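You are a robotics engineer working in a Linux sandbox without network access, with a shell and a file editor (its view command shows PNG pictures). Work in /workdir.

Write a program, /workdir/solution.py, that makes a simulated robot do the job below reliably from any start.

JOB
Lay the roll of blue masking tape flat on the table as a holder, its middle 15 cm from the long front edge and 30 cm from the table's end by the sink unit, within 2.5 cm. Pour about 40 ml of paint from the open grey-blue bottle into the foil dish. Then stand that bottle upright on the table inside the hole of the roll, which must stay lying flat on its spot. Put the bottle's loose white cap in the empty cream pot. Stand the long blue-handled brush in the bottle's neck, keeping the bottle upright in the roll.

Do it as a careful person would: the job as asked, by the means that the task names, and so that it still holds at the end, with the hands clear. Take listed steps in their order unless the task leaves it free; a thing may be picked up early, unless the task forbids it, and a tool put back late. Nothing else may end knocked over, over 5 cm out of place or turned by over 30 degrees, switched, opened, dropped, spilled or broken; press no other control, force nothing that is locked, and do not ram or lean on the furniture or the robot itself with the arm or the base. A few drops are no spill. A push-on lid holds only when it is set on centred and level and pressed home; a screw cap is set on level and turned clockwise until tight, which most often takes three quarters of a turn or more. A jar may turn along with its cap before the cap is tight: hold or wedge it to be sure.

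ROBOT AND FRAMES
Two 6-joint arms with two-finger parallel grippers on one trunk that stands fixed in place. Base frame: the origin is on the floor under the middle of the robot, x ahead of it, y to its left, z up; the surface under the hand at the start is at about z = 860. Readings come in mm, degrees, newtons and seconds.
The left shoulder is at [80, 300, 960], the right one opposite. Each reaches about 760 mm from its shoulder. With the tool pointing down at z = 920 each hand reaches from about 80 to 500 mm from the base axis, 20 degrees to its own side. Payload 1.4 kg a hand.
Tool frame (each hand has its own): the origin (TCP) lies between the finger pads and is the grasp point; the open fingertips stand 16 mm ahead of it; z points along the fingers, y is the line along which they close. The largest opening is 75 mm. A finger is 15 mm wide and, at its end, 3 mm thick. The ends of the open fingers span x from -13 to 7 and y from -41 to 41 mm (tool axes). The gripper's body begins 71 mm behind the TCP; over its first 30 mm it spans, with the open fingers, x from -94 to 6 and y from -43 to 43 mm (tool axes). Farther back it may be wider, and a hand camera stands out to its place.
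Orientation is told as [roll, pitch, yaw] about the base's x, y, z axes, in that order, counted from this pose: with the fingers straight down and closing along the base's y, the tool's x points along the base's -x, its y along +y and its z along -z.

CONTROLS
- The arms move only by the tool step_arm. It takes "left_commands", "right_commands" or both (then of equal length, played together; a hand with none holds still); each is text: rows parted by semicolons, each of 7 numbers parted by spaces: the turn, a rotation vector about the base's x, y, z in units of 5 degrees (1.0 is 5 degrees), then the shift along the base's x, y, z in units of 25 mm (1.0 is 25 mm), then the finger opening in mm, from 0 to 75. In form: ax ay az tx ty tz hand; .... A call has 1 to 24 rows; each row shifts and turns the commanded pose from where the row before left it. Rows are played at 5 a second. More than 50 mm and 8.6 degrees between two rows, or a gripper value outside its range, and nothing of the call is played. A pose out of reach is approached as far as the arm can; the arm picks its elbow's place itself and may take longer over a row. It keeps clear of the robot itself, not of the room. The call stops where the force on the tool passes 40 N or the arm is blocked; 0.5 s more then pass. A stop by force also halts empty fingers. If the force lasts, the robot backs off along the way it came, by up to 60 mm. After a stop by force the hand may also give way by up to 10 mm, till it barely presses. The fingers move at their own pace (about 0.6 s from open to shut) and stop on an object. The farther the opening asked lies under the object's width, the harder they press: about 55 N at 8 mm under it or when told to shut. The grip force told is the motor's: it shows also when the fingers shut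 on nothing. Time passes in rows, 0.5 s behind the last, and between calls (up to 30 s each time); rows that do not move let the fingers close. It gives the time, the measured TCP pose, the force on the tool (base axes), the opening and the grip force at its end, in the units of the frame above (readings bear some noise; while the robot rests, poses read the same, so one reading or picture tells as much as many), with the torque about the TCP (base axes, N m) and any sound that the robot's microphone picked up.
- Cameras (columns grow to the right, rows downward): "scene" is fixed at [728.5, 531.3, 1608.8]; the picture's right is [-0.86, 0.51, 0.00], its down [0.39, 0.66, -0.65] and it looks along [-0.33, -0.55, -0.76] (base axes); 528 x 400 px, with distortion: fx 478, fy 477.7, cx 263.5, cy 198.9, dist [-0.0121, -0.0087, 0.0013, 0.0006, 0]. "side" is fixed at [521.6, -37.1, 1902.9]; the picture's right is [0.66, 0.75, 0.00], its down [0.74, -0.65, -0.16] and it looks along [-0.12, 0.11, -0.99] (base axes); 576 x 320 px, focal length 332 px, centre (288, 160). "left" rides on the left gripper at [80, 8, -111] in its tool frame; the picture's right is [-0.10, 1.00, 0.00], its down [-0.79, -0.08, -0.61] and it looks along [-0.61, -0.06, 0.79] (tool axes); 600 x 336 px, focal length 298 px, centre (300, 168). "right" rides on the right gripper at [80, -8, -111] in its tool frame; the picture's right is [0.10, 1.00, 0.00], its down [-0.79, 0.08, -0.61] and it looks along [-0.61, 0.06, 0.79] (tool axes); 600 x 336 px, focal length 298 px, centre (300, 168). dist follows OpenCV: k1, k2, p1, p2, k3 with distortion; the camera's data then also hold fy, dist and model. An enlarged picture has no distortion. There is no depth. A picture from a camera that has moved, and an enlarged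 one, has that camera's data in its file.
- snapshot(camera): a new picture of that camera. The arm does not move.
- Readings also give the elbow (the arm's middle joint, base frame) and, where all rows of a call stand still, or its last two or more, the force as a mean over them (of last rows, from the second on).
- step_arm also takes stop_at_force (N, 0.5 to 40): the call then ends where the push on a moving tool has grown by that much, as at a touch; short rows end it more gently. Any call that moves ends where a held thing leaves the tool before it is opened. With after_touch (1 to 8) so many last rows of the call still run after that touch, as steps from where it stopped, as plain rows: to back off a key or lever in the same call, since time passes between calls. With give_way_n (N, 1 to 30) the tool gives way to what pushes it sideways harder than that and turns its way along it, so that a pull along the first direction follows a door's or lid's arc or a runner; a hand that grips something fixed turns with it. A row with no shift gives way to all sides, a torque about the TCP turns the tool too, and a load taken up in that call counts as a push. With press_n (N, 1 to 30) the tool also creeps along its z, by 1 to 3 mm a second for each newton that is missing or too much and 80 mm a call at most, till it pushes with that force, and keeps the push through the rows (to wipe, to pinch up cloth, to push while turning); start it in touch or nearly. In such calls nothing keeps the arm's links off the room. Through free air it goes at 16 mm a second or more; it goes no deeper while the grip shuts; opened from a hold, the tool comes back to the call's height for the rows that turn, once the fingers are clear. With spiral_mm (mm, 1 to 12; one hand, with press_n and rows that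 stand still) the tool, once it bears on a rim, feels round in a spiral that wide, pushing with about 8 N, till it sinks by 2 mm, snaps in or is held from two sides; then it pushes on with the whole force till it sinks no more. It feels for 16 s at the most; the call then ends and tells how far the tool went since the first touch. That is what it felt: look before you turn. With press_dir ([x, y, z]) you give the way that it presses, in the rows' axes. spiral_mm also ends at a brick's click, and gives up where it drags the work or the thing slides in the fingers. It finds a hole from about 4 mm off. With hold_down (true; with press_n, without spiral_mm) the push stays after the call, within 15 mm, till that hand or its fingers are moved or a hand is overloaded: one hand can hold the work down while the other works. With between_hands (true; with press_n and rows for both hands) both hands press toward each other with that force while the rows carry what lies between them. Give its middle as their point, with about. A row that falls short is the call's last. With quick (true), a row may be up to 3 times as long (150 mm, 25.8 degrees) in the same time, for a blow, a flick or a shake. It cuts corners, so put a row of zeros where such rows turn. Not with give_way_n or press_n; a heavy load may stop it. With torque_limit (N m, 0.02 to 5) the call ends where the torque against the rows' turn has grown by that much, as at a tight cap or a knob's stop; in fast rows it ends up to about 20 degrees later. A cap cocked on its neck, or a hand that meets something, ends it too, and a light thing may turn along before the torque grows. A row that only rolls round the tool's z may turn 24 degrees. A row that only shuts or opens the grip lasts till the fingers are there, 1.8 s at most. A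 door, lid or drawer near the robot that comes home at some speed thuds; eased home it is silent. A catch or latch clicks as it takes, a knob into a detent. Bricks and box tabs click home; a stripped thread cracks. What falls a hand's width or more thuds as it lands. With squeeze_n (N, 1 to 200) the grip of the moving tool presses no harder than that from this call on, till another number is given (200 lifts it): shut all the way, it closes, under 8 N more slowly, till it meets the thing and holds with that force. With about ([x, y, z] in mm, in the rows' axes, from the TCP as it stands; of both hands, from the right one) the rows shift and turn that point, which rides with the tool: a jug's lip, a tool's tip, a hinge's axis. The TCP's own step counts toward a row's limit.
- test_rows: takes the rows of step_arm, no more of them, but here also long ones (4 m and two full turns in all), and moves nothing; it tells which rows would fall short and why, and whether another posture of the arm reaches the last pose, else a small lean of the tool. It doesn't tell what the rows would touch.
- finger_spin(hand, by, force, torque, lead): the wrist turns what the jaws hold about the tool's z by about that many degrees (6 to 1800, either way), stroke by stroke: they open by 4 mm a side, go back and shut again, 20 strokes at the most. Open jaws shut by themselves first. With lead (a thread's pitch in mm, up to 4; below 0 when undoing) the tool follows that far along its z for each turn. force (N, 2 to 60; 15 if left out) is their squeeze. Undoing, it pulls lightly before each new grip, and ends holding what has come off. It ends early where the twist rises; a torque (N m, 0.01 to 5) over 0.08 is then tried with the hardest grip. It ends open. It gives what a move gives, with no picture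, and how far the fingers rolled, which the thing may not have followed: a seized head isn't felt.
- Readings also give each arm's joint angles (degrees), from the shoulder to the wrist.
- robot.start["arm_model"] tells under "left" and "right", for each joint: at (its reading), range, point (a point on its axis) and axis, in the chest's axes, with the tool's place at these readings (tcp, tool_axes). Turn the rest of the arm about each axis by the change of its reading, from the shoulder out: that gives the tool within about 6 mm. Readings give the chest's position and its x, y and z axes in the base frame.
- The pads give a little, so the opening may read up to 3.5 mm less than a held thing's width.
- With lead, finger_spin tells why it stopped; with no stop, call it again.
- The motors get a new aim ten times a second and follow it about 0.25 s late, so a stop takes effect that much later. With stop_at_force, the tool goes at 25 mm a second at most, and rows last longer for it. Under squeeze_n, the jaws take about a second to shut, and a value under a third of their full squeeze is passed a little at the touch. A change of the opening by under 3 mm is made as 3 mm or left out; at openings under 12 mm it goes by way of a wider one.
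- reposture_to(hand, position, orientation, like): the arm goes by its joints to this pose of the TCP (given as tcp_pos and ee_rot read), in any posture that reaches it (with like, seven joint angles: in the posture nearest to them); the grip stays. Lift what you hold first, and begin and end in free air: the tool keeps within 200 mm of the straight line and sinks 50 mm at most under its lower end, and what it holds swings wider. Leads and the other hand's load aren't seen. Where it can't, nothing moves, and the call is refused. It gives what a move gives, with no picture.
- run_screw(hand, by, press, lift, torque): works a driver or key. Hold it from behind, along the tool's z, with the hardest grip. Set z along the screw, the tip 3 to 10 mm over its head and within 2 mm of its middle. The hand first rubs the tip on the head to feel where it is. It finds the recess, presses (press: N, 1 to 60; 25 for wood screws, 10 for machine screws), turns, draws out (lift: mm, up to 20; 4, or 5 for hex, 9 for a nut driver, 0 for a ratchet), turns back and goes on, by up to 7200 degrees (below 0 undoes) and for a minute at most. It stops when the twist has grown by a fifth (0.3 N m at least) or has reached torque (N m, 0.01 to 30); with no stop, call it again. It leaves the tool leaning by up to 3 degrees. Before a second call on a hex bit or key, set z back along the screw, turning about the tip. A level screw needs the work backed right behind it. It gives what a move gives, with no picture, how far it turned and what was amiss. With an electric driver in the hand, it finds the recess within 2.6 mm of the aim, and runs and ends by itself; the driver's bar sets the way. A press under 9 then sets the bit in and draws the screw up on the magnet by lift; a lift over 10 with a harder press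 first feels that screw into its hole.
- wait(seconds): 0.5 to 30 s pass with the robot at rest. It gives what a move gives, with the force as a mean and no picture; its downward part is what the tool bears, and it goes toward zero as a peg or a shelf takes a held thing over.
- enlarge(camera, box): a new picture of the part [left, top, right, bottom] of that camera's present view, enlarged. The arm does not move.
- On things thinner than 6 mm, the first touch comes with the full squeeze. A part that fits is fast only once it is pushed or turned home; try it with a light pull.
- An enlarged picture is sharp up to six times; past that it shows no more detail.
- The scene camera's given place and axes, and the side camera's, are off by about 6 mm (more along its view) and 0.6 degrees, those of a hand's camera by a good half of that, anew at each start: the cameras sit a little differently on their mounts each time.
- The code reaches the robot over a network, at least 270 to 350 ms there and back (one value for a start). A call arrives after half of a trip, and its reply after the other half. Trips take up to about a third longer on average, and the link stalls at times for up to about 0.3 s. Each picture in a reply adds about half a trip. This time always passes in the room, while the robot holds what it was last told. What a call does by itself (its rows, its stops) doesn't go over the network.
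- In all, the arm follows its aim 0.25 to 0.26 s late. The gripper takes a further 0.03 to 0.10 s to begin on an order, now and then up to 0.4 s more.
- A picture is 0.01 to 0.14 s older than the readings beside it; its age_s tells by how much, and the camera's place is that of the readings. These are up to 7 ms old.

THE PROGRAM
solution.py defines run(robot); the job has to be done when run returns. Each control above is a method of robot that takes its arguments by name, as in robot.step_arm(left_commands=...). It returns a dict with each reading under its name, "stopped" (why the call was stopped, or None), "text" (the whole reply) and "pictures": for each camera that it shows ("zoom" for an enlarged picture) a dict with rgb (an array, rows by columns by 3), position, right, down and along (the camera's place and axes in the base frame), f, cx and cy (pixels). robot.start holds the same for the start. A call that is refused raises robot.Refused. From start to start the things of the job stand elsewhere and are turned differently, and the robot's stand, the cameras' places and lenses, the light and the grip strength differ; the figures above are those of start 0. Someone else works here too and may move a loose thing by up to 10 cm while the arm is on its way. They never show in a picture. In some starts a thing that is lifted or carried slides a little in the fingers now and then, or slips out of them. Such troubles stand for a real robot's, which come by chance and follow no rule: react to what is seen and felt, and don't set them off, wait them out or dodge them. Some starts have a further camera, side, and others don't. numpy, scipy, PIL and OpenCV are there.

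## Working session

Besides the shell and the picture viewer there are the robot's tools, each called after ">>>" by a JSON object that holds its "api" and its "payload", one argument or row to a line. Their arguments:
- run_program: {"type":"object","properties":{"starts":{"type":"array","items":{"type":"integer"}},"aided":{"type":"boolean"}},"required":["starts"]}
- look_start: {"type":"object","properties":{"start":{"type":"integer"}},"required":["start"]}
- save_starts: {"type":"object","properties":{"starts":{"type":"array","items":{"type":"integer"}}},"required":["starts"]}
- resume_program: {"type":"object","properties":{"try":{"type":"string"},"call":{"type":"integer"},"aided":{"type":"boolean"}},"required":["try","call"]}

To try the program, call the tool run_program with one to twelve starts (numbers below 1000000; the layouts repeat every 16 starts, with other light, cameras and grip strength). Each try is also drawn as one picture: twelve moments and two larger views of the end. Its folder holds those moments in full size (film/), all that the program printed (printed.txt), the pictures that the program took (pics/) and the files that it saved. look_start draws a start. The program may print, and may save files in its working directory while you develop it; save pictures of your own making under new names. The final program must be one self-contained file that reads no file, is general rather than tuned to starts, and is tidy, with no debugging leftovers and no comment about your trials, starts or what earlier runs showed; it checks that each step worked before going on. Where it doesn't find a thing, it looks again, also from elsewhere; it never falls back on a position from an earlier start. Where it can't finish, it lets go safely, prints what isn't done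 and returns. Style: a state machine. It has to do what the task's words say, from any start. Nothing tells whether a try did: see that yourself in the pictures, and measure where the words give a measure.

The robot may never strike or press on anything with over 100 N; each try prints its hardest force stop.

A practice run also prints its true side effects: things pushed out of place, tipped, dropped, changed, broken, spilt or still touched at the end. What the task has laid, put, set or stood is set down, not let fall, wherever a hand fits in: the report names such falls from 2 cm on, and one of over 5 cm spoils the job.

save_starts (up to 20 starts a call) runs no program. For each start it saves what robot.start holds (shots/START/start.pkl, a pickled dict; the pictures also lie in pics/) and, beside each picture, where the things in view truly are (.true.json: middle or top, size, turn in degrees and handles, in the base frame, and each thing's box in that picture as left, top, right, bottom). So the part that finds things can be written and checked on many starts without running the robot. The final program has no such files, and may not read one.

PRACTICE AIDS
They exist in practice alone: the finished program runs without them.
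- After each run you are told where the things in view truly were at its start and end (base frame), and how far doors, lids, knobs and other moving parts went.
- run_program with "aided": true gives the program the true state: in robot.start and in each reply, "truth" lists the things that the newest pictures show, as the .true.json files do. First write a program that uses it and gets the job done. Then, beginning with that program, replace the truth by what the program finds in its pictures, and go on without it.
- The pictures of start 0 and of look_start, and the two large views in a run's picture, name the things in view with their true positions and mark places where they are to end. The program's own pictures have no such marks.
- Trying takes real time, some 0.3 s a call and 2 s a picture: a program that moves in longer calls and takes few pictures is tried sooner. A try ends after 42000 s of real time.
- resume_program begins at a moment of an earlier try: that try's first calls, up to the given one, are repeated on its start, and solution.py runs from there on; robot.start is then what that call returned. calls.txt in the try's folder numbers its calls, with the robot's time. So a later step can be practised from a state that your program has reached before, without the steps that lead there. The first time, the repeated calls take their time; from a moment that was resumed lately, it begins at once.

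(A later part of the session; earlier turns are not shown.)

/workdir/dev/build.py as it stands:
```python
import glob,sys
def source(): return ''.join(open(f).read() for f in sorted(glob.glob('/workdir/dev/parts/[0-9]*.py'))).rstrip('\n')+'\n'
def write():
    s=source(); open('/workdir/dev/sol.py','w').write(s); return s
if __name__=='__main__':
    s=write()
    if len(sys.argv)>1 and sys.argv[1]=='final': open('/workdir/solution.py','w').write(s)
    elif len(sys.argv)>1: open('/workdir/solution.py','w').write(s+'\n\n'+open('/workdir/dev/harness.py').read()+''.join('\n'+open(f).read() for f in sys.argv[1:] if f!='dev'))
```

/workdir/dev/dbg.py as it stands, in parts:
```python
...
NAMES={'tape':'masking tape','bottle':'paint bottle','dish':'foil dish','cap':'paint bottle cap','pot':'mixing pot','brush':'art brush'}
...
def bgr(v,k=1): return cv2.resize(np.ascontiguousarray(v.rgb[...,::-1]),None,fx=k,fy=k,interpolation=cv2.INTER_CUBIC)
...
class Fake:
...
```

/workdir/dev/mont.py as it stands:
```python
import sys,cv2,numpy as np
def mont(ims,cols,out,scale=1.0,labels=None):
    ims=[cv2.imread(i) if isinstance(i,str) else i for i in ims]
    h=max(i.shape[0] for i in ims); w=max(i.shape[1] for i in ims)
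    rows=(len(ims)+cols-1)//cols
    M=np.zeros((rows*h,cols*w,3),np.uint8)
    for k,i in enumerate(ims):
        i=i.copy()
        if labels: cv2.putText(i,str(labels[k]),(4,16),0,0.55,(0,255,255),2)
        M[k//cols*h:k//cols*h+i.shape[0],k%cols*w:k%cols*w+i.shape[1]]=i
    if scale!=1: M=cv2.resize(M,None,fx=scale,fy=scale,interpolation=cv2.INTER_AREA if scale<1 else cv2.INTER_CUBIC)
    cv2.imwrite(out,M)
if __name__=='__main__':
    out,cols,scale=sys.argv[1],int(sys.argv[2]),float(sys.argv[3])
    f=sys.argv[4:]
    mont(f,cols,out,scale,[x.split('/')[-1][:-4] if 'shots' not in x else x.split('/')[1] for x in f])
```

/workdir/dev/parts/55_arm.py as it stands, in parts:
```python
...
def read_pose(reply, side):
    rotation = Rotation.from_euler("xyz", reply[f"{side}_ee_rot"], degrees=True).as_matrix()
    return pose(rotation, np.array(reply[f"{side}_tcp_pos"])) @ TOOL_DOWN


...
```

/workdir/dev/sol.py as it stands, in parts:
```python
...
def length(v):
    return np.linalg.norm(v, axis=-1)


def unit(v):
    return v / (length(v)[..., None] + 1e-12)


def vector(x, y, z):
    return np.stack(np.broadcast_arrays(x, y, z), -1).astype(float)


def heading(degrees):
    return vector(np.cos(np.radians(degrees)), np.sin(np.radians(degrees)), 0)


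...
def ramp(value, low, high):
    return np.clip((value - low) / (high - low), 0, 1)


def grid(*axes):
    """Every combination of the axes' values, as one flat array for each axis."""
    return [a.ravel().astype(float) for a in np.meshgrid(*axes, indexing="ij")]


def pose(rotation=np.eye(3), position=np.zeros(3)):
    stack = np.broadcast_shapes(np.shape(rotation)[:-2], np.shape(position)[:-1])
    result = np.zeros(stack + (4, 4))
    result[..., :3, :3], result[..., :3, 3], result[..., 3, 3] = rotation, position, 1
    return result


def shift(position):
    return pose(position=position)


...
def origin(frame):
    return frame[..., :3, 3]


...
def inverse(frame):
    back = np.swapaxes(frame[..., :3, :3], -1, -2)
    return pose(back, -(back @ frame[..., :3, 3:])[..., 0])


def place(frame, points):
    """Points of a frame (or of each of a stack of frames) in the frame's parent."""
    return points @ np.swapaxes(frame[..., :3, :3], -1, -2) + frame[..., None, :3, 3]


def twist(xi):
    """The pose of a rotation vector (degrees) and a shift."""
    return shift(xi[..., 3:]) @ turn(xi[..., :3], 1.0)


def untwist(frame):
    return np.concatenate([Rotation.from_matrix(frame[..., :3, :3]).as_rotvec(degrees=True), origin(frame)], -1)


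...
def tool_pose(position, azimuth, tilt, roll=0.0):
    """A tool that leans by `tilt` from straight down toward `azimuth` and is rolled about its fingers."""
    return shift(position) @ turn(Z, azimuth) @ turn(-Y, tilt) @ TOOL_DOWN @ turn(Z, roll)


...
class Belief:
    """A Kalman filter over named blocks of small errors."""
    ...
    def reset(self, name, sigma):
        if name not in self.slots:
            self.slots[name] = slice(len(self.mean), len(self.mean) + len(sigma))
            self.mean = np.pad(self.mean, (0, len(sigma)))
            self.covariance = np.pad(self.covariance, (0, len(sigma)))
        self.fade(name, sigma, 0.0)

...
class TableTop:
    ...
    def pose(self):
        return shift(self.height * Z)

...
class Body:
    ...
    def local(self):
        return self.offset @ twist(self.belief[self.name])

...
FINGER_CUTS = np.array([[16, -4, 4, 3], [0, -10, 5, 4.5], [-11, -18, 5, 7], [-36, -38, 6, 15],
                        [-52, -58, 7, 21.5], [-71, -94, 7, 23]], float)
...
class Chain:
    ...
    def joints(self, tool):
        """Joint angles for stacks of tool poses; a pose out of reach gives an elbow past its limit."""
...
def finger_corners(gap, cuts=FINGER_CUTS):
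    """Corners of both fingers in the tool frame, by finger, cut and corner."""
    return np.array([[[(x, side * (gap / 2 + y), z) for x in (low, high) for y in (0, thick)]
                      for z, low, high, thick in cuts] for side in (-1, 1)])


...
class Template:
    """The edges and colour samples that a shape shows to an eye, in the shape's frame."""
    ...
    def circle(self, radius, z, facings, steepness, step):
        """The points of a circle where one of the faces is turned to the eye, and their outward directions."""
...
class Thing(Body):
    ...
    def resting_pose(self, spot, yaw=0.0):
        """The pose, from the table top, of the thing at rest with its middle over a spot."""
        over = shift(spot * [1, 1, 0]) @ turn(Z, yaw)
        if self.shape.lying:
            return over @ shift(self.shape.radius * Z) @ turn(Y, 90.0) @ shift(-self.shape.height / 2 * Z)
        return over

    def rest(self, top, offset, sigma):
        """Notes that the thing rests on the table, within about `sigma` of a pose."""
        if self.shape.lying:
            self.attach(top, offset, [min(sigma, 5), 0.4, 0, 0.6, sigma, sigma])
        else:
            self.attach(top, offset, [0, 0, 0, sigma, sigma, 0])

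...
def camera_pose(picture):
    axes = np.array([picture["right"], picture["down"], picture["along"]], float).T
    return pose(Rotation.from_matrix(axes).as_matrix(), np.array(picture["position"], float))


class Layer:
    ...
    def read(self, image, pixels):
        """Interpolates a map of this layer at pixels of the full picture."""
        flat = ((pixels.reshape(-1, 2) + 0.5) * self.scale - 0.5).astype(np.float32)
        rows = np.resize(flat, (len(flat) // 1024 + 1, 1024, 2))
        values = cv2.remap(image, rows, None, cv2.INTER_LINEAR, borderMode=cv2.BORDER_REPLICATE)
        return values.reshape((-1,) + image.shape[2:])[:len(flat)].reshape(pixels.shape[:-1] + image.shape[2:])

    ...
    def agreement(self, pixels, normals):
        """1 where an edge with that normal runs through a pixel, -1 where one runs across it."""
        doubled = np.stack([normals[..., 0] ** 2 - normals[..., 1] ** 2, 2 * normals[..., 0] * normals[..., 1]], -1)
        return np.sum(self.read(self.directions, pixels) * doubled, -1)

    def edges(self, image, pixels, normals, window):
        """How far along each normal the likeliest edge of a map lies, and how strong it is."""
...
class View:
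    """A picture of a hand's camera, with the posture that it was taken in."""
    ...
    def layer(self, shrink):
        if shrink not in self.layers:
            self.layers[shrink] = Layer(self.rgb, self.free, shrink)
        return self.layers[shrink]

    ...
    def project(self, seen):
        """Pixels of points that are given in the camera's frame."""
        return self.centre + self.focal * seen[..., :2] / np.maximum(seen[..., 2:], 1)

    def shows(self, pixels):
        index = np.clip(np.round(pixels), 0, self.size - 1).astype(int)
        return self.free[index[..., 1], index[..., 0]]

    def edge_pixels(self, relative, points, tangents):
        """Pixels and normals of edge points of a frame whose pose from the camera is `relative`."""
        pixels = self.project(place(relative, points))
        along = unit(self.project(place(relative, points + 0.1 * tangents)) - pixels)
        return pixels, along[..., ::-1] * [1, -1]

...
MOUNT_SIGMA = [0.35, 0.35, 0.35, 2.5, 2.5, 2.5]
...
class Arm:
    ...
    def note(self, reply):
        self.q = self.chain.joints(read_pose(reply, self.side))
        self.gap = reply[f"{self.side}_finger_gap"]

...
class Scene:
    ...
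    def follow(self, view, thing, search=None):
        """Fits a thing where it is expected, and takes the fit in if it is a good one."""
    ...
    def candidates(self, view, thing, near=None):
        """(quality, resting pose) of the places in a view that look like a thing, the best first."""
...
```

View /workdir/dev/m1.png

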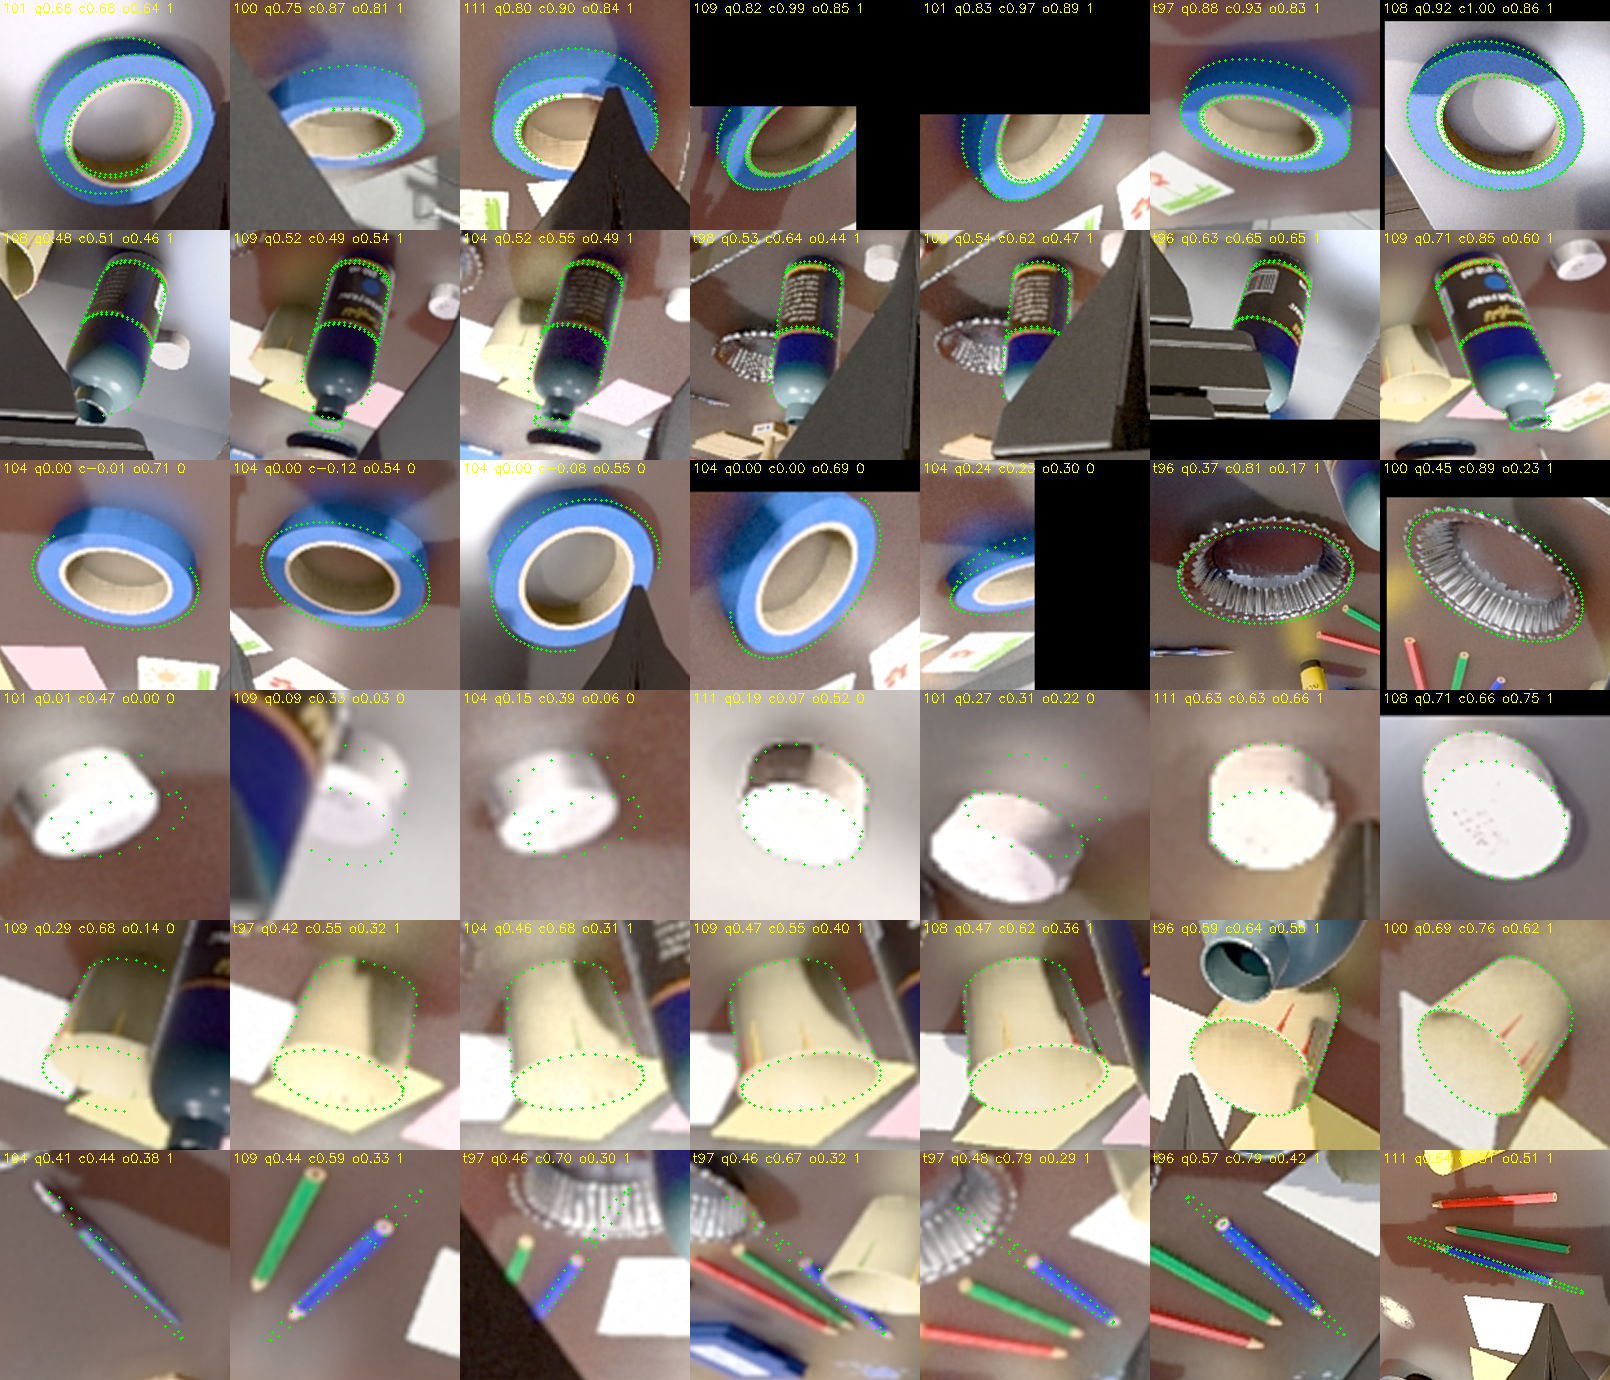

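```bash
cd /workdir/dev; cat > t_cal.py <<'E'
from dbg import *
import sol
def load(d,names=('tape','cap','pot')):
    D=pickle.load(open(d+'/log.pkl','rb')); T=D['log'][-1]['truth']; b=Belief(); r=Fake(D['start'])
    arms={h:Arm(r,h,b) for h in('left','right')}; sc=Scene(b,list(arms.values())); views=[]
    for l in D['log']:
        if l['cam'] in arms:
            a=arms[l['cam']]; a.note(l['state']); v=View(l['pic'],a); v.tag=l['tag']; views.append(v)
    for a in arms.values(): a.q=a.chain.joints(tool_pose(a.chain.root+[100,0,200],0,15))
    b.reset('height',[.2])
    for n,t in sc.things.items():
        tr=T[NAMES[n]]; t.rest(sc.top,t.resting_pose(np.array(tr['centre']),tr['yaw']),.4)
    for k in range(2):
      for v in views:
        for n in names: sc.follow(v,sc.things[n])
    return D,T,sc,views
if __name__=='__main__':
  ims=[];im2=[]
  for d in sorted(glob.glob('/workdir/runs/007_*')):
    D,T,sc,views=load(d); b=sc.belief
    print(d[-3:],T['paint bottle']['size'],T['foil dish']['size'],T['mixing pot']['size'],'L',b['left offsets'],'R',b['right offsets'],b['right camera'][3:])
    t=sc.things['bottle']; best=None
    for v in views:
        for n in('tape','cap','pot'): sc.follow(v,sc.things[n])
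        E=v.pose(); c=origin(t.pose()); dd=origin(E)-c; n=unit(np.cross(Z,dd))
        w,s=np.meshgrid(np.arange(-40,40,1/2),np.arange(160,-20,-1/4))
        uv=v.project(place(inverse(E),c+s[...,None]*Z+w[...,None]*n)); ok=v.shows(uv).mean(); k=v.focal/length(dd)
        if ok>.9 and (best is None or k>best[0]):
            im=v.layer(1).read(v.layer(1).rgb,uv)[...,::-1]; im=(255*(im/255)**.6).astype(np.uint8).copy()
            tp=Template(t.shape,dd,3); P=tp.points; P=dd+(P-dd)*((-dd@unit(dd*[1,1,0]))/((P-dd)@unit(dd*[1,1,0])))[:,None]
            for p in P: cv2.circle(im,(int((p@n+40)*2),int((160-p[2])*4)),1,(0,255,0),-1)
            best=(k,im)
    if best: ims.append(best[1])
    cols={}
    for v in views:
        E=v.pose(); L=v.layer(1)
        for nm,c,yaw,zs in (('brush',np.array(T['art brush']['centre']),T['art brush']['yaw'],np.arange(-60,50,5)),):
            P=c+zs[:,None,None]*heading(yaw)+np.arange(-8,9)[:,None]*heading(yaw+90); uv=v.project(place(inverse(E),P))
            if v.shows(uv).all():
                p=L.read(L.rgb,uv); j=(p[...,2]-p[...,0]).argmax(1); cols.setdefault(nm,[]).append(np.median(p[np.arange(len(j)),j],0).astype(int).tolist())
        pts=sc.spots[sc.spots[:,0]>T['steel table']['top'][0]-460+260]
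        for q,o in sc.candidates(v,sc.things['brush'])[:1] if isinstance(v.tag,int) and v.tag==2 else []:
            P=place(sc.top.pose()@o,np.arange(50,150,5)[:,None]*Z); uv=v.project(place(inverse(E),P))
            if length(P.mean(0)-T['art brush']['centre'])>100: cols.setdefault('other',[]).append(np.median(L.read(L.rgb,uv),0).astype(int).tolist())
    print('    ',cols)
  mont(ims,10,'/workdir/dev/m1.png')
E
python t_cal.py
```

```text
100 [52.0, 52.0, 146.0] [124.0, 120.0, 24.0] [68.0, 66.0, 60.0] L [-0.67 -0.19  0.53  0.13 -1.51 -1.55] R [ 0.63  0.72  0.07 -0.1   1.33  1.09] [2.69 1.26 0.62]
     {'brush': [[114, 133, 188], [88, 115, 175], [114, 150, 226], [92, 128, 201]], 'other': [[37, 56, 198], [36, 61, 208]]}
101 [52.0, 52.0, 146.0] [124.0, 120.0, 24.0] [68.0, 66.0, 60.0] L [-0.    2.16  0.28  1.41 -1.64 -2.21] R [ 0.47  1.72 -0.76  1.77  2.31  0.82] [3.19 5.32 0.36]
     {'brush': [[110, 125, 174], [86, 105, 159], [118, 157, 229], [102, 144, 221]], 'other': [[28, 53, 200], [36, 66, 235]]}
104 [52.0, 52.0, 146.0] [124.0, 120.0, 24.0] [68.0, 66.0, 60.0] L [ 0.76  1.61  0.21  2.01  0.04 -5.71] R [ 0.31  0.58 -1.55  1.93 -1.27 -3.27] [ 0.23  6.13 -0.54]
     {'brush': [[48, 51, 78], [34, 35, 57]], 'other': [[49, 69, 224], [52, 74, 241]]}
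105 [52.0, 52.0, 146.0] [124.0, 120.0, 24.0] [68.0, 66.0, 60.0] L [ 0.24 -0.21  1.05 -0.25  1.43 -0.67] R [-0.12 -0.16  0.    1.33 -0.81 -2.93] [-0.86  0.56 -1.6 ]
     {'brush': [[28, 40, 78], [11, 22, 53], [13, 23, 55], [91, 120, 189]], 'other': [[30, 55, 208], [13, 41, 160]]}
108 [52.0, 52.0, 146.0] [124.0, 120.0, 24.0] [68.0, 66.0, 60.0] L [-0.09 -0.45  1.22 -0.84  0.36 -1.02] R [ 0.91  0.63 -0.49  0.74  1.18 -3.11] [3.93 3.53 0.64]
     {'brush': [[122, 145, 203], [117, 143, 210], [115, 147, 220]], 'other': [[16, 35, 166], [22, 53, 210]]}
109 [52.0, 52.0, 146.0] [124.0, 120.0, 24.0] [68.0, 66.0, 60.0] L [ 0.46 -0.64  0.65  0.31  1.4   0.88] R [ 1.15 -0.03 -0.53  0.41  2.23 -0.65] [-0.22  3.91  0.6 ]
     {'brush': [[82, 93, 134], [77, 97, 152], [82, 105, 160], [96, 130, 204], [80, 115, 186]], 'other': [[23, 46, 175], [28, 55, 205]]}
111 [52.0, 52.0, 146.0] [124.0, 120.0, 24.0] [68.0, 66.0, 60.0] L [-0.48  0.71 -0.03  0.28 -1.05 -2.36] R [ 0.53  0.59  0.67 -0.08  1.03 -1.36] [-1.38 -0.85  0.47]
     {'brush': [[93, 104, 148], [88, 107, 160], [93, 112, 165], [105, 133, 195], [92, 125, 188]], 'other': [[23, 57, 217], [21, 57, 217]]}
t96 [52.0, 52.0, 146.0] [124.0, 120.0, 24.0] [68.0, 66.0, 60.0] L [-0.32  1.3  -0.35  0.48 -0.15  5.35] R [ 2.56 -0.56 -0.04  0.1   3.62 -0.37] [ 0.85 -1.08 -1.9 ]
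     {'brush': [[26, 29, 52], [9, 22, 49]], 'other': [[25, 55, 211], [20, 50, 204]]}
t97 [52.0, 52.0, 146.0] [124.0, 120.0, 24.0] [68.0, 66.0, 60.0] L [ 0.71 -0.66  0.91 -1.17  2.73  0.35] R [ 1.57  0.29 -0.82 -0.32  2.31 -0.13] [-0.02  1.32 -1.08]
     {'other': [[41, 58, 210], [49, 67, 230]], 'brush': [[118, 137, 152]]}
t98 [52.0, 52.0, 146.0] [124.0, 120.0, 24.0] [68.0, 66.0, 60.0] L [-0.09 -0.96  2.34 -2.44  0.42 -3.95] R [-0.2   1.41 -1.56  2.7   0.38  2.24] [ 1.97  5.7  -1.55]
     {'brush': [[120, 132, 172], [91, 112, 160], [104, 134, 203]], 'other': [[36, 58, 204], [15, 48, 189]]}
```

View /workdir/dev/m1.png

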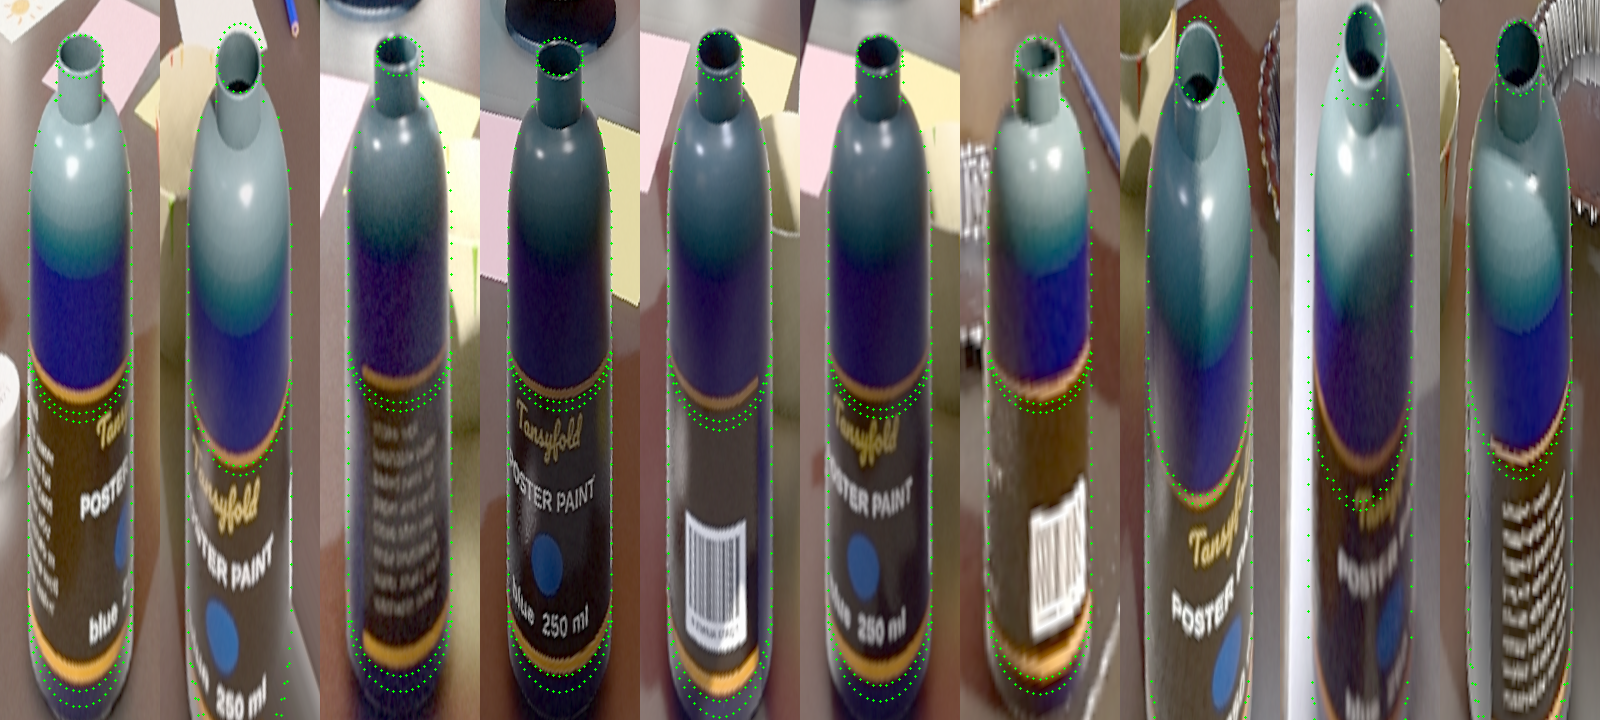

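```bash
cd /workdir/dev; cat > t_fing.py <<'E'
from dbg import *
L=pickle.load(open('/workdir/runs/006_start3/log.pkl','rb'))
ims=[]
st=pickle.load(open('/workdir/shots/3/start.pkl','rb'))
def ov(pic,arm,box,k=4):
    v=View(pic,arm); im=bgr(v,k); im=(255*(im/255.)**.5).astype(np.uint8)
    for f in finger_corners(arm.gap):
        for c in range(4):
            u=v.project(place(inverse(arm.camera.local()),f[:,c])); cv2.polylines(im,[((u+.5)*k).astype(np.int32)],False,[(0,255,0),(0,0,255),(255,0,0),(0,255,255)][c])
    return im[box[1]*k:box[3]*k,box[0]*k:box[2]*k]
for s in (0,1,2,4,5,6):
    st=pickle.load(open(f'/workdir/shots/{s}/start.pkl','rb')); h='right' if s%2 else 'left'; a=Arm(Fake(st),h,Belief())
    ims.append(ov(st['pictures'][h],a,(160,110,440,220),3))
    print(untwist(inverse(shift(np.array([80,8 if h=='left' else -8,-111.])))@a.camera.offset))
mont(ims,2,'m1.png')
E
python t_fing.py
```

```text
[-28.32 -31.29  91.65  -0.08   0.11   0.05]
[-30.61 -27.7   81.14   0.6    0.11   0.32]
[-28.45 -31.28  91.77   0.31  -0.66  -0.06]
[-28.47 -31.38  91.86   1.06  -0.31   0.27]
[-30.57 -27.78  81.13   0.49  -0.17   0.13]
[-28.6  -31.45  91.7    0.18   0.03   0.15]
```

View /workdir/dev/m1.png

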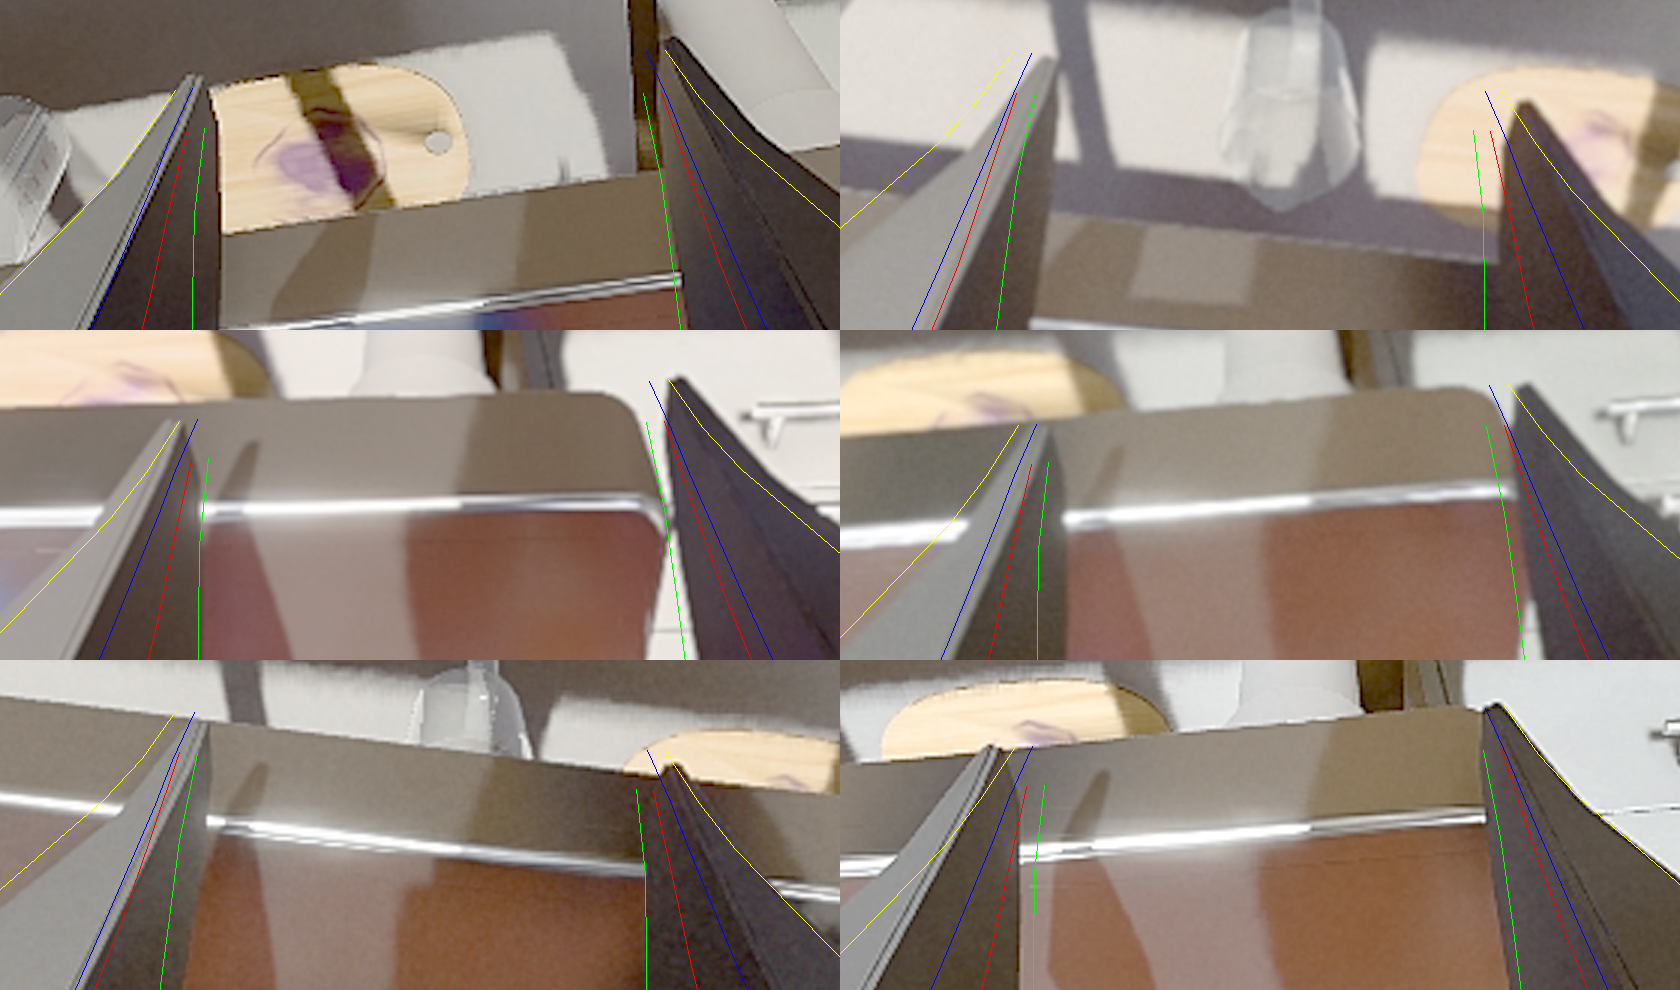

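```bash
cd /workdir/dev; cat > t_fing.py <<'E'
from dbg import *
M={'left':[],'right':[]}; V=[]
for d in sorted(glob.glob('/workdir/runs/007_*')):
    D=pickle.load(open(d+'/log.pkl','rb'))
    for l in D['log']:
        if l['cam'] in M and not l['zoom']: M[l['cam']].append(inverse(read_pose(l['state'],l['cam']))@camera_pose(l['pic']))
N={}
for h in M:
    m=np.array(M[h]); N[h]=pose(Rotation.from_matrix(m[:,:3,:3]).mean().as_matrix(),origin(m).mean(0)); print(h,origin(m).mean(0),origin(m).std(0),np.round(Rotation.from_matrix(N[h][:3,:3]).as_euler('ZYZ',degrees=True),2),np.round(N[h][:3,:3].T,4).tolist())
for d in sorted(glob.glob('/workdir/shots/*')):
    st=pickle.load(open(d+'/start.pkl','rb'))
    for h in M:
        a=Arm(Fake(st),h,Belief()); a.camera.offset=N[h]; V.append((View(st['pictures'][h],a),a.gap,h))
ZO=np.array([15.5,12,8,4,0,-6,-12,-20,-28,-36.]); TO=np.interp(-ZO,-FINGER_CUTS[:,0],FINGER_CUTS[:,3])
ZI=np.array([15.5,13,10,6,0,-6,-12,-20,-28.]); XI=np.interp(-ZI,[-16,-8,0,11,36],[1,-8,-13,-20,-40])
def tmpl(gap):
    P=[];T=[];I=[]
    for s in(-1,1):
        for k,(L,w) in enumerate(((vector(5,s*(gap/2+TO),ZO),s*Y),(vector(XI,s*gap/2,ZI),X))):
            t=unit(np.gradient(L,axis=0)); P.append(L);T.append(t);I+= [(k,i,w) for i in range(len(L))]
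    return np.vstack(P),np.vstack(T),I
sig=np.array(MOUNT_SIGMA); xs=[None]*len(V)
for it in range(8):
    R=[]; 
    for j,(v,gap,h) in enumerate(V):
        P,T,I=tmpl(gap); L=v.layer(1); rel=lambda x: inverse(N[h]@twist(x))
        if it in(0,2):
            u,w=grid(np.arange(-8,8.1,.5),np.arange(-8,8.1,.5)); tr=np.zeros((len(u),6)); tr[:,3]=u; tr[:,4]=w
            px,n=v.edge_pixels(rel(tr),P,T); xs[j]=tr[L.agreement(px,n).mean(1).argmax()]
        x=xs[j]
        for w in(3,2,2):
            px,n=v.edge_pixels(rel(x),P,T); r,g=L.edges(L.lab,px,n,w)
            J=np.array([((v.project(place(rel(x+.01*e),P))-px)*n).sum(1)/.01 for e in np.eye(6)]).T
            W=ramp(g,1,10)/(1+(r/(.3*w))**2); x=x+np.linalg.solve(J.T@(W[:,None]*J)+np.diag(1/sig**2),J.T@(W*r)-x/sig**2)
        xs[j]=x
    mean=np.mean(xs,0)
    for j,(v,gap,h) in enumerate(V):
        P,T,I=tmpl(gap); L=v.layer(1); rel=inverse(N[h]@twist(xs[j]))
        px,n=v.edge_pixels(rel,P,T); r,g=L.edges(L.lab,px,n,3)
        r=r+((px-v.project(place(inverse(N[h]@twist(xs[j]-mean*[0,0,0,1,1,0])),P)))*n).sum(1)
        s=((v.project(place(rel,P+np.array([i[2] for i in I])))-px)*n).sum(1); R.append(np.where(g>4,r/s,np.nan))
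    R=np.array(R).reshape(-1,len(ZO)+len(ZI)); m=np.nanmedian(R,0); TO+=.8*m[:len(ZO)]; XI+=.8*m[len(ZO):]
    print(mean,np.std(xs,0))
print(TO,XI,np.nanmedian(np.abs(R-m),0))
ims=[]
for j in (0,3,4,9,12,21):
    v,gap,h=V[j]; im=bgr(v,3); im=(255*(im/255.)**.5).astype(np.uint8)
    for u in v.project(place(inverse(N[h]@twist(xs[j])),tmpl(gap)[0])): cv2.circle(im,tuple(((u+.5)*3).astype(int).tolist()),2,(0,255,0),-1)
    ims.append(im[330:660,480:1320])
mont(ims,2,'m1.png')
E
python t_fing.py
```

```text
left [  80.56    8.01 -110.95] [0.26 0.29 0.14] [-174.38   37.75  -90.02] [[-0.0975, 0.9952, 0.0003], [-0.7869, -0.077, -0.6122], [-0.6093, -0.0599, 0.7907]]
right [  80.36   -7.77 -110.33] [0.45 0.22 0.46] [174.41  37.75 -90.01] [[0.0975, 0.9952, 0.0001], [-0.7869, 0.0771, -0.6123], [-0.6094, 0.0597, 0.7906]]
[-0.   -0.06  0.02 -1.39  0.53 -0.29] [0.16 0.23 0.07 4.47 3.58 1.62]
[ 0.   -0.06  0.01 -1.28  0.44  0.13] [0.17 0.21 0.09 4.16 3.32 2.16]
[ 0.   -0.05  0.02 -1.06  0.29  0.01] [0.16 0.25 0.09 4.82 3.4  1.5 ]
[-0.01 -0.05  0.02 -1.06  0.19  0.38] [0.14 0.24 0.07 4.53 3.07 1.86]
[-0.01 -0.05  0.02 -0.97  0.02  1.05] [0.13 0.23 0.08 4.36 2.87 2.23]
[ 0.   -0.04  0.01 -0.85 -0.18  1.58] [0.13 0.23 0.08 4.27 2.89 2.71]
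[-0.01 -0.04  0.01 -0.78 -0.3   1.85] [0.13 0.23 0.08 4.21 2.94 3.07]
[-0.02 -0.04  0.   -0.76 -0.38  2.17] [0.12 0.23 0.09 4.13 2.96 3.25]
[ 2.71  2.66  3.22  3.97  5.23  6.12  9.12 12.33 15.69 19.06] [-18.63 -20.83 -22.52 -23.1  -28.17 -32.13 -37.43 -41.02 -44.6 ] [0.69 0.77 0.92 0.83 0.8  0.84 0.52 0.84 0.56 0.55 5.22 4.84 3.37 3.36 3.71 3.35 2.39 3.16 3.33]
```

View /workdir/dev/m1.png

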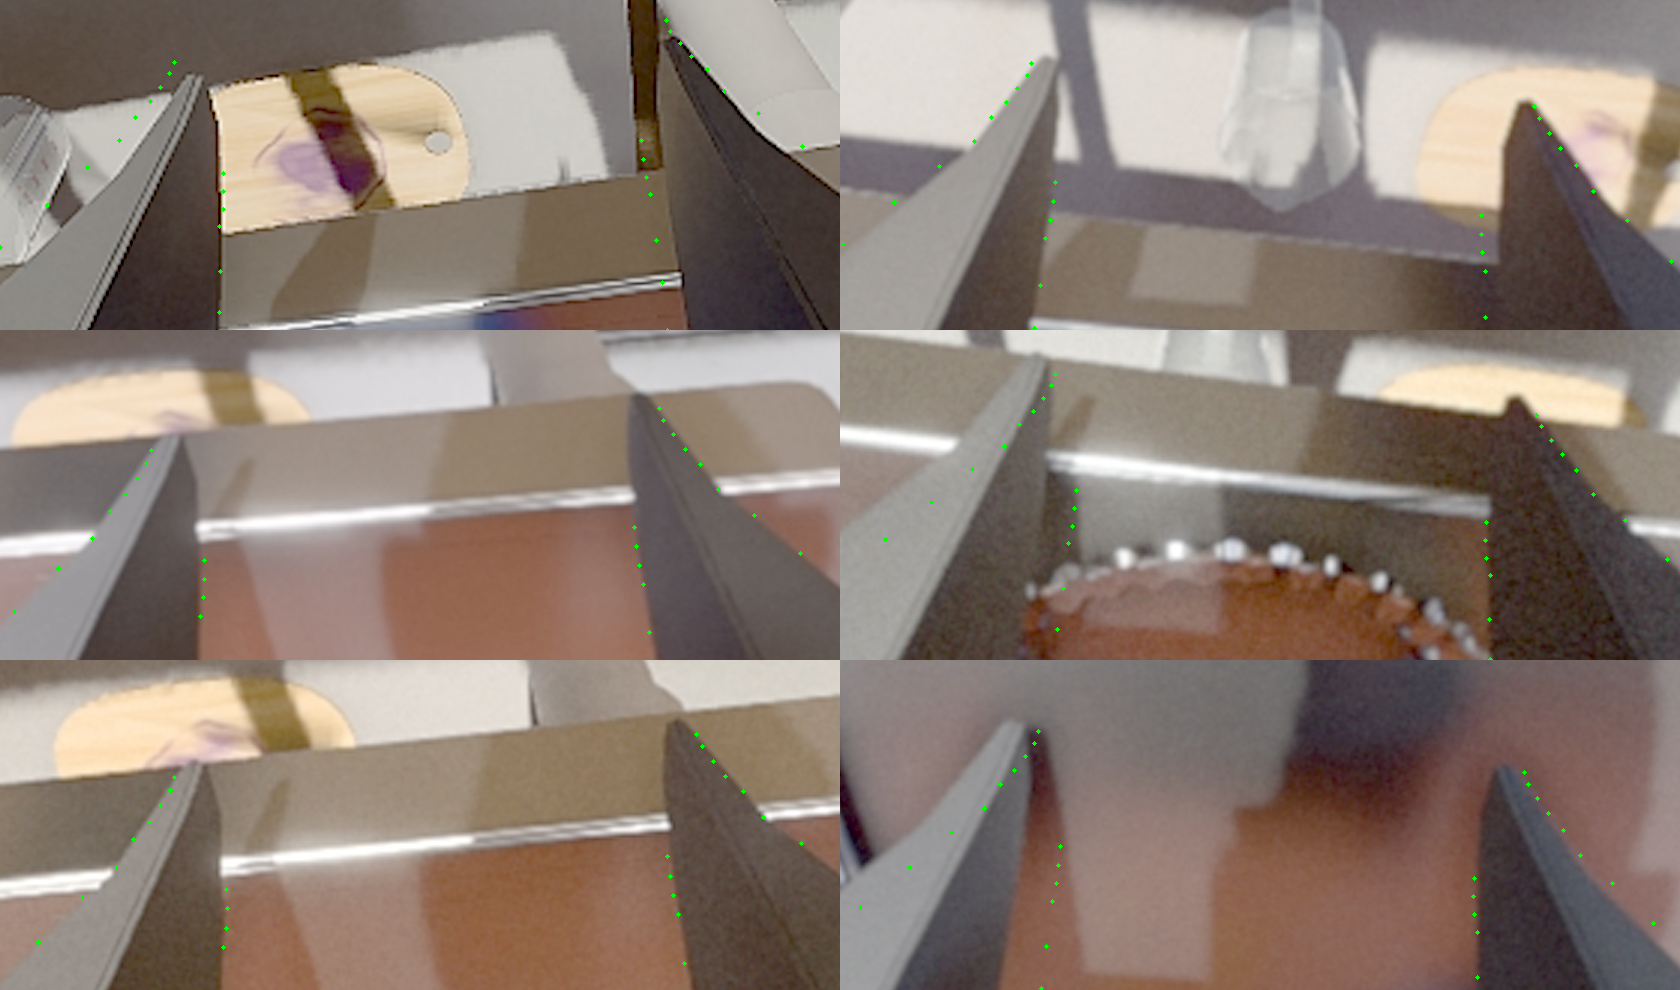

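```bash
cd /workdir/dev; cat > t_fing.py <<'E'
from dbg import *
G=[]
for d in sorted(glob.glob('/workdir/runs/007_*')):
    D=pickle.load(open(d+'/log.pkl','rb')); st=D['start']
    for h in('left','right'):
        a=Arm(Fake(st),h,Belief()); g=[(View(st['pictures'][h],a),a.gap)]
        for l in D['log']:
            if l['cam']==h and not l['zoom']: a.note(l['state']); g.append((View(l['pic'],a),a.gap))
        G.append((a.camera.offset,g))
for d in sorted(glob.glob('/workdir/shots/*')):
    st=pickle.load(open(d+'/start.pkl','rb'))
    for h in('left','right'):
        a=Arm(Fake(st),h,Belief()); G.append((a.camera.offset,[(View(st['pictures'][h],a),a.gap)]))
ZO=np.array([15,12,8,4,0,-6,-12,-20,-28,-36.]); TO=np.interp(-ZO,-FINGER_CUTS[:,0],FINGER_CUTS[:,3])-.5
ZI=np.array([15,13,10,6,0,-6,-12,-20,-28.]); XI=np.interp(-ZI,[-16,-10,0,11,36],[2,-6,-12,-19,-38]); YI=0*XI; TZ=[16.]
def tmpl(gap):
    P=[];T=[];W=[];I=[]
    for s in(-1,1):
        L=vector(5,s*(gap/2+TO),ZO); P.append(L);T.append(unit(np.gradient(L,axis=0))); W+=[s*Y]*len(L); I+=list(range(10))
        if gap>30: L=vector(XI,s*(gap/2+YI),ZI); P.append(L);T.append(unit(np.gradient(L,axis=0))); W+=[s*Y]*len(L); I+=list(range(10,19))
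        P.append(vector(4,s*(gap/2+np.array([.5,1.])),TZ[0])); T.append(np.array([Y,Y])); W+=[Z,Z]; I+=[19,19]
    return np.vstack(P),np.vstack(T),np.array(W),np.array(I)
sig=np.array([.35,.35,.35,2.5,2.5,3.5]); xs=[None]*len(G)
for it in range(7):
    for j,(N,g) in enumerate(G):
        rel=lambda x: inverse(N@twist(x))
        if it in(0,3):
            u,w,z=grid(np.arange(-8,8.1,.6),np.arange(-8,8.1,.6),np.arange(-8,8.1,2)); tr=np.zeros((len(u),6)); tr[:,3]=u; tr[:,4]=w; tr[:,5]=z; R=rel(tr); s=-.001*(u*u+w*w+z*z/2)
            for v,gap in g:
                P,T,_,_=tmpl(gap); px,n=v.edge_pixels(R,P,T); s=s+v.layer(1).agreement(px,n).mean(1)
            xs[j]=tr[s.argmax()]
        x=xs[j]
        for w in(3,2,2):
            H=np.diag(1/sig**2); b=-x/sig**2
            for v,gap in g:
                P,T,_,_=tmpl(gap); L=v.layer(1); px,n=v.edge_pixels(rel(x),P,T); r,gg=L.edges(L.lab,px,n,w)
                J=np.array([((v.project(place(rel(x+.01*e),P))-px)*n).sum(1)/.01 for e in np.eye(6)]).T
                W=ramp(gg,1,10)/(1+(r/(.3*w))**2); H=H+J.T@(W[:,None]*J); b=b+J.T@(W*r)
            x=x+np.linalg.solve(H,b)
        xs[j]=x
    mean=np.mean(xs,0); R=[[] for _ in range(20)]
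    for j,(N,g) in enumerate(G):
        for v,gap in g:
            P,T,W,I=tmpl(gap); L=v.layer(1); rel=inverse(N@twist(xs[j]))
            px,n=v.edge_pixels(rel,P,T); r,gg=L.edges(L.lab,px,n,3)
            s=((v.project(place(rel,P+W))-px)*n).sum(1)
            for i,a,b in zip(I,r/s,gg):
                if b>4: R[i].append(a)
    m=np.array([np.median(r) for r in R]); TO+=.8*m[:10]; YI+=.8*m[10:19]; TZ[0]+=.8*m[19]
    print(mean,np.std(xs,0),np.mean(xs[:20],0)[3:])
print(TO,XI,YI,TZ,np.array([np.median(np.abs(r)) for r in R]))
for j in range(20): print(xs[j][3:].round(1),end='')
ims=[]
for j,k in ((0,0),(0,1),(3,0),(3,2),(24,0),(29,0),(32,0),(41,0)):
    N,g=G[j]; v,gap=g[k]; im=bgr(v,3); im=(255*(im/255.)**.5).astype(np.uint8)
    for u in v.project(place(inverse(N@twist(xs[j])),tmpl(gap)[0])): cv2.circle(im,tuple(((u+.5)*3).astype(int).tolist()),2,(0,255,0),-1)
    ims.append(im[330:630,530:1270])
mont(ims,2,'m1.png')
E
python t_fing.py
```

```text
[-0.08 -0.05  0.04 -1.2   2.22  0.93] [0.15 0.18 0.12 3.68 2.41 2.67] [-1.3   3.52  1.92]
[-0.08 -0.05  0.05 -1.14  2.22  0.69] [0.16 0.17 0.13 3.6  2.36 2.73] [-1.23  3.57  1.58]
[-0.08 -0.05  0.03 -1.1   2.2   0.58] [0.17 0.17 0.14 3.55 2.31 2.75] [-1.18  3.51  1.48]
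[-0.06 -0.05  0.03 -0.94  2.2   1.14] [0.17 0.18 0.15 3.77 2.56 2.94] [0.14 2.88 3.72]
[-0.06 -0.05  0.02 -0.91  2.26  0.87] [0.18 0.18 0.15 3.68 2.52 2.97] [0.1  3.01 3.29]
[-0.07 -0.04  0.02 -0.9   2.32  0.64] [0.18 0.18 0.14 3.63 2.49 2.98] [0.02 3.11 2.91]
[-0.07 -0.05  0.01 -0.86  2.37  0.5 ] [0.19 0.17 0.14 3.58 2.44 3.  ] [0.04 3.13 2.68]
[ 1.25  2.12  2.89  3.59  4.34  5.47  6.55  9.34 12.67 15.98] [  0.67  -2.    -6.    -8.4  -12.   -15.82 -19.76 -25.84 -31.92] [ 0.98  0.52  0.02 -0.18 -0.53 -0.75 -0.67 -0.41 -0.07] [np.float64(16.289044709689623)] [0.48 0.54 0.41 0.31 0.31 0.27 0.27 0.26 0.23 0.21 0.3  0.33 0.22 0.17 0.14 0.17 0.1  0.12 0.15 0.43]
[ 4.7 -0.3  3.4][-5.9  2.9  5.6][ 6.  -0.7 -1.2][2.3 6.9 2.7][-2.3  6.4 -0.2][7.1 3.  5.5][6.5 7.2 6.1][-7.2  5.6  2.4][-3.1  2.4  0.9][2.7 2.  4.6][-0.2  4.9  4.4][-1.9  3.1 -2.8][-2.9  2.4 -0.4][ 1.8  6.1 -1.4][-6.6 -3.5  6.3][2.5 5.7 2.2][-7.4  4.3 -0. ][3.2 6.9 6.4][-4.  -0.2  7.3][ 5.5 -2.5  1.6]
```

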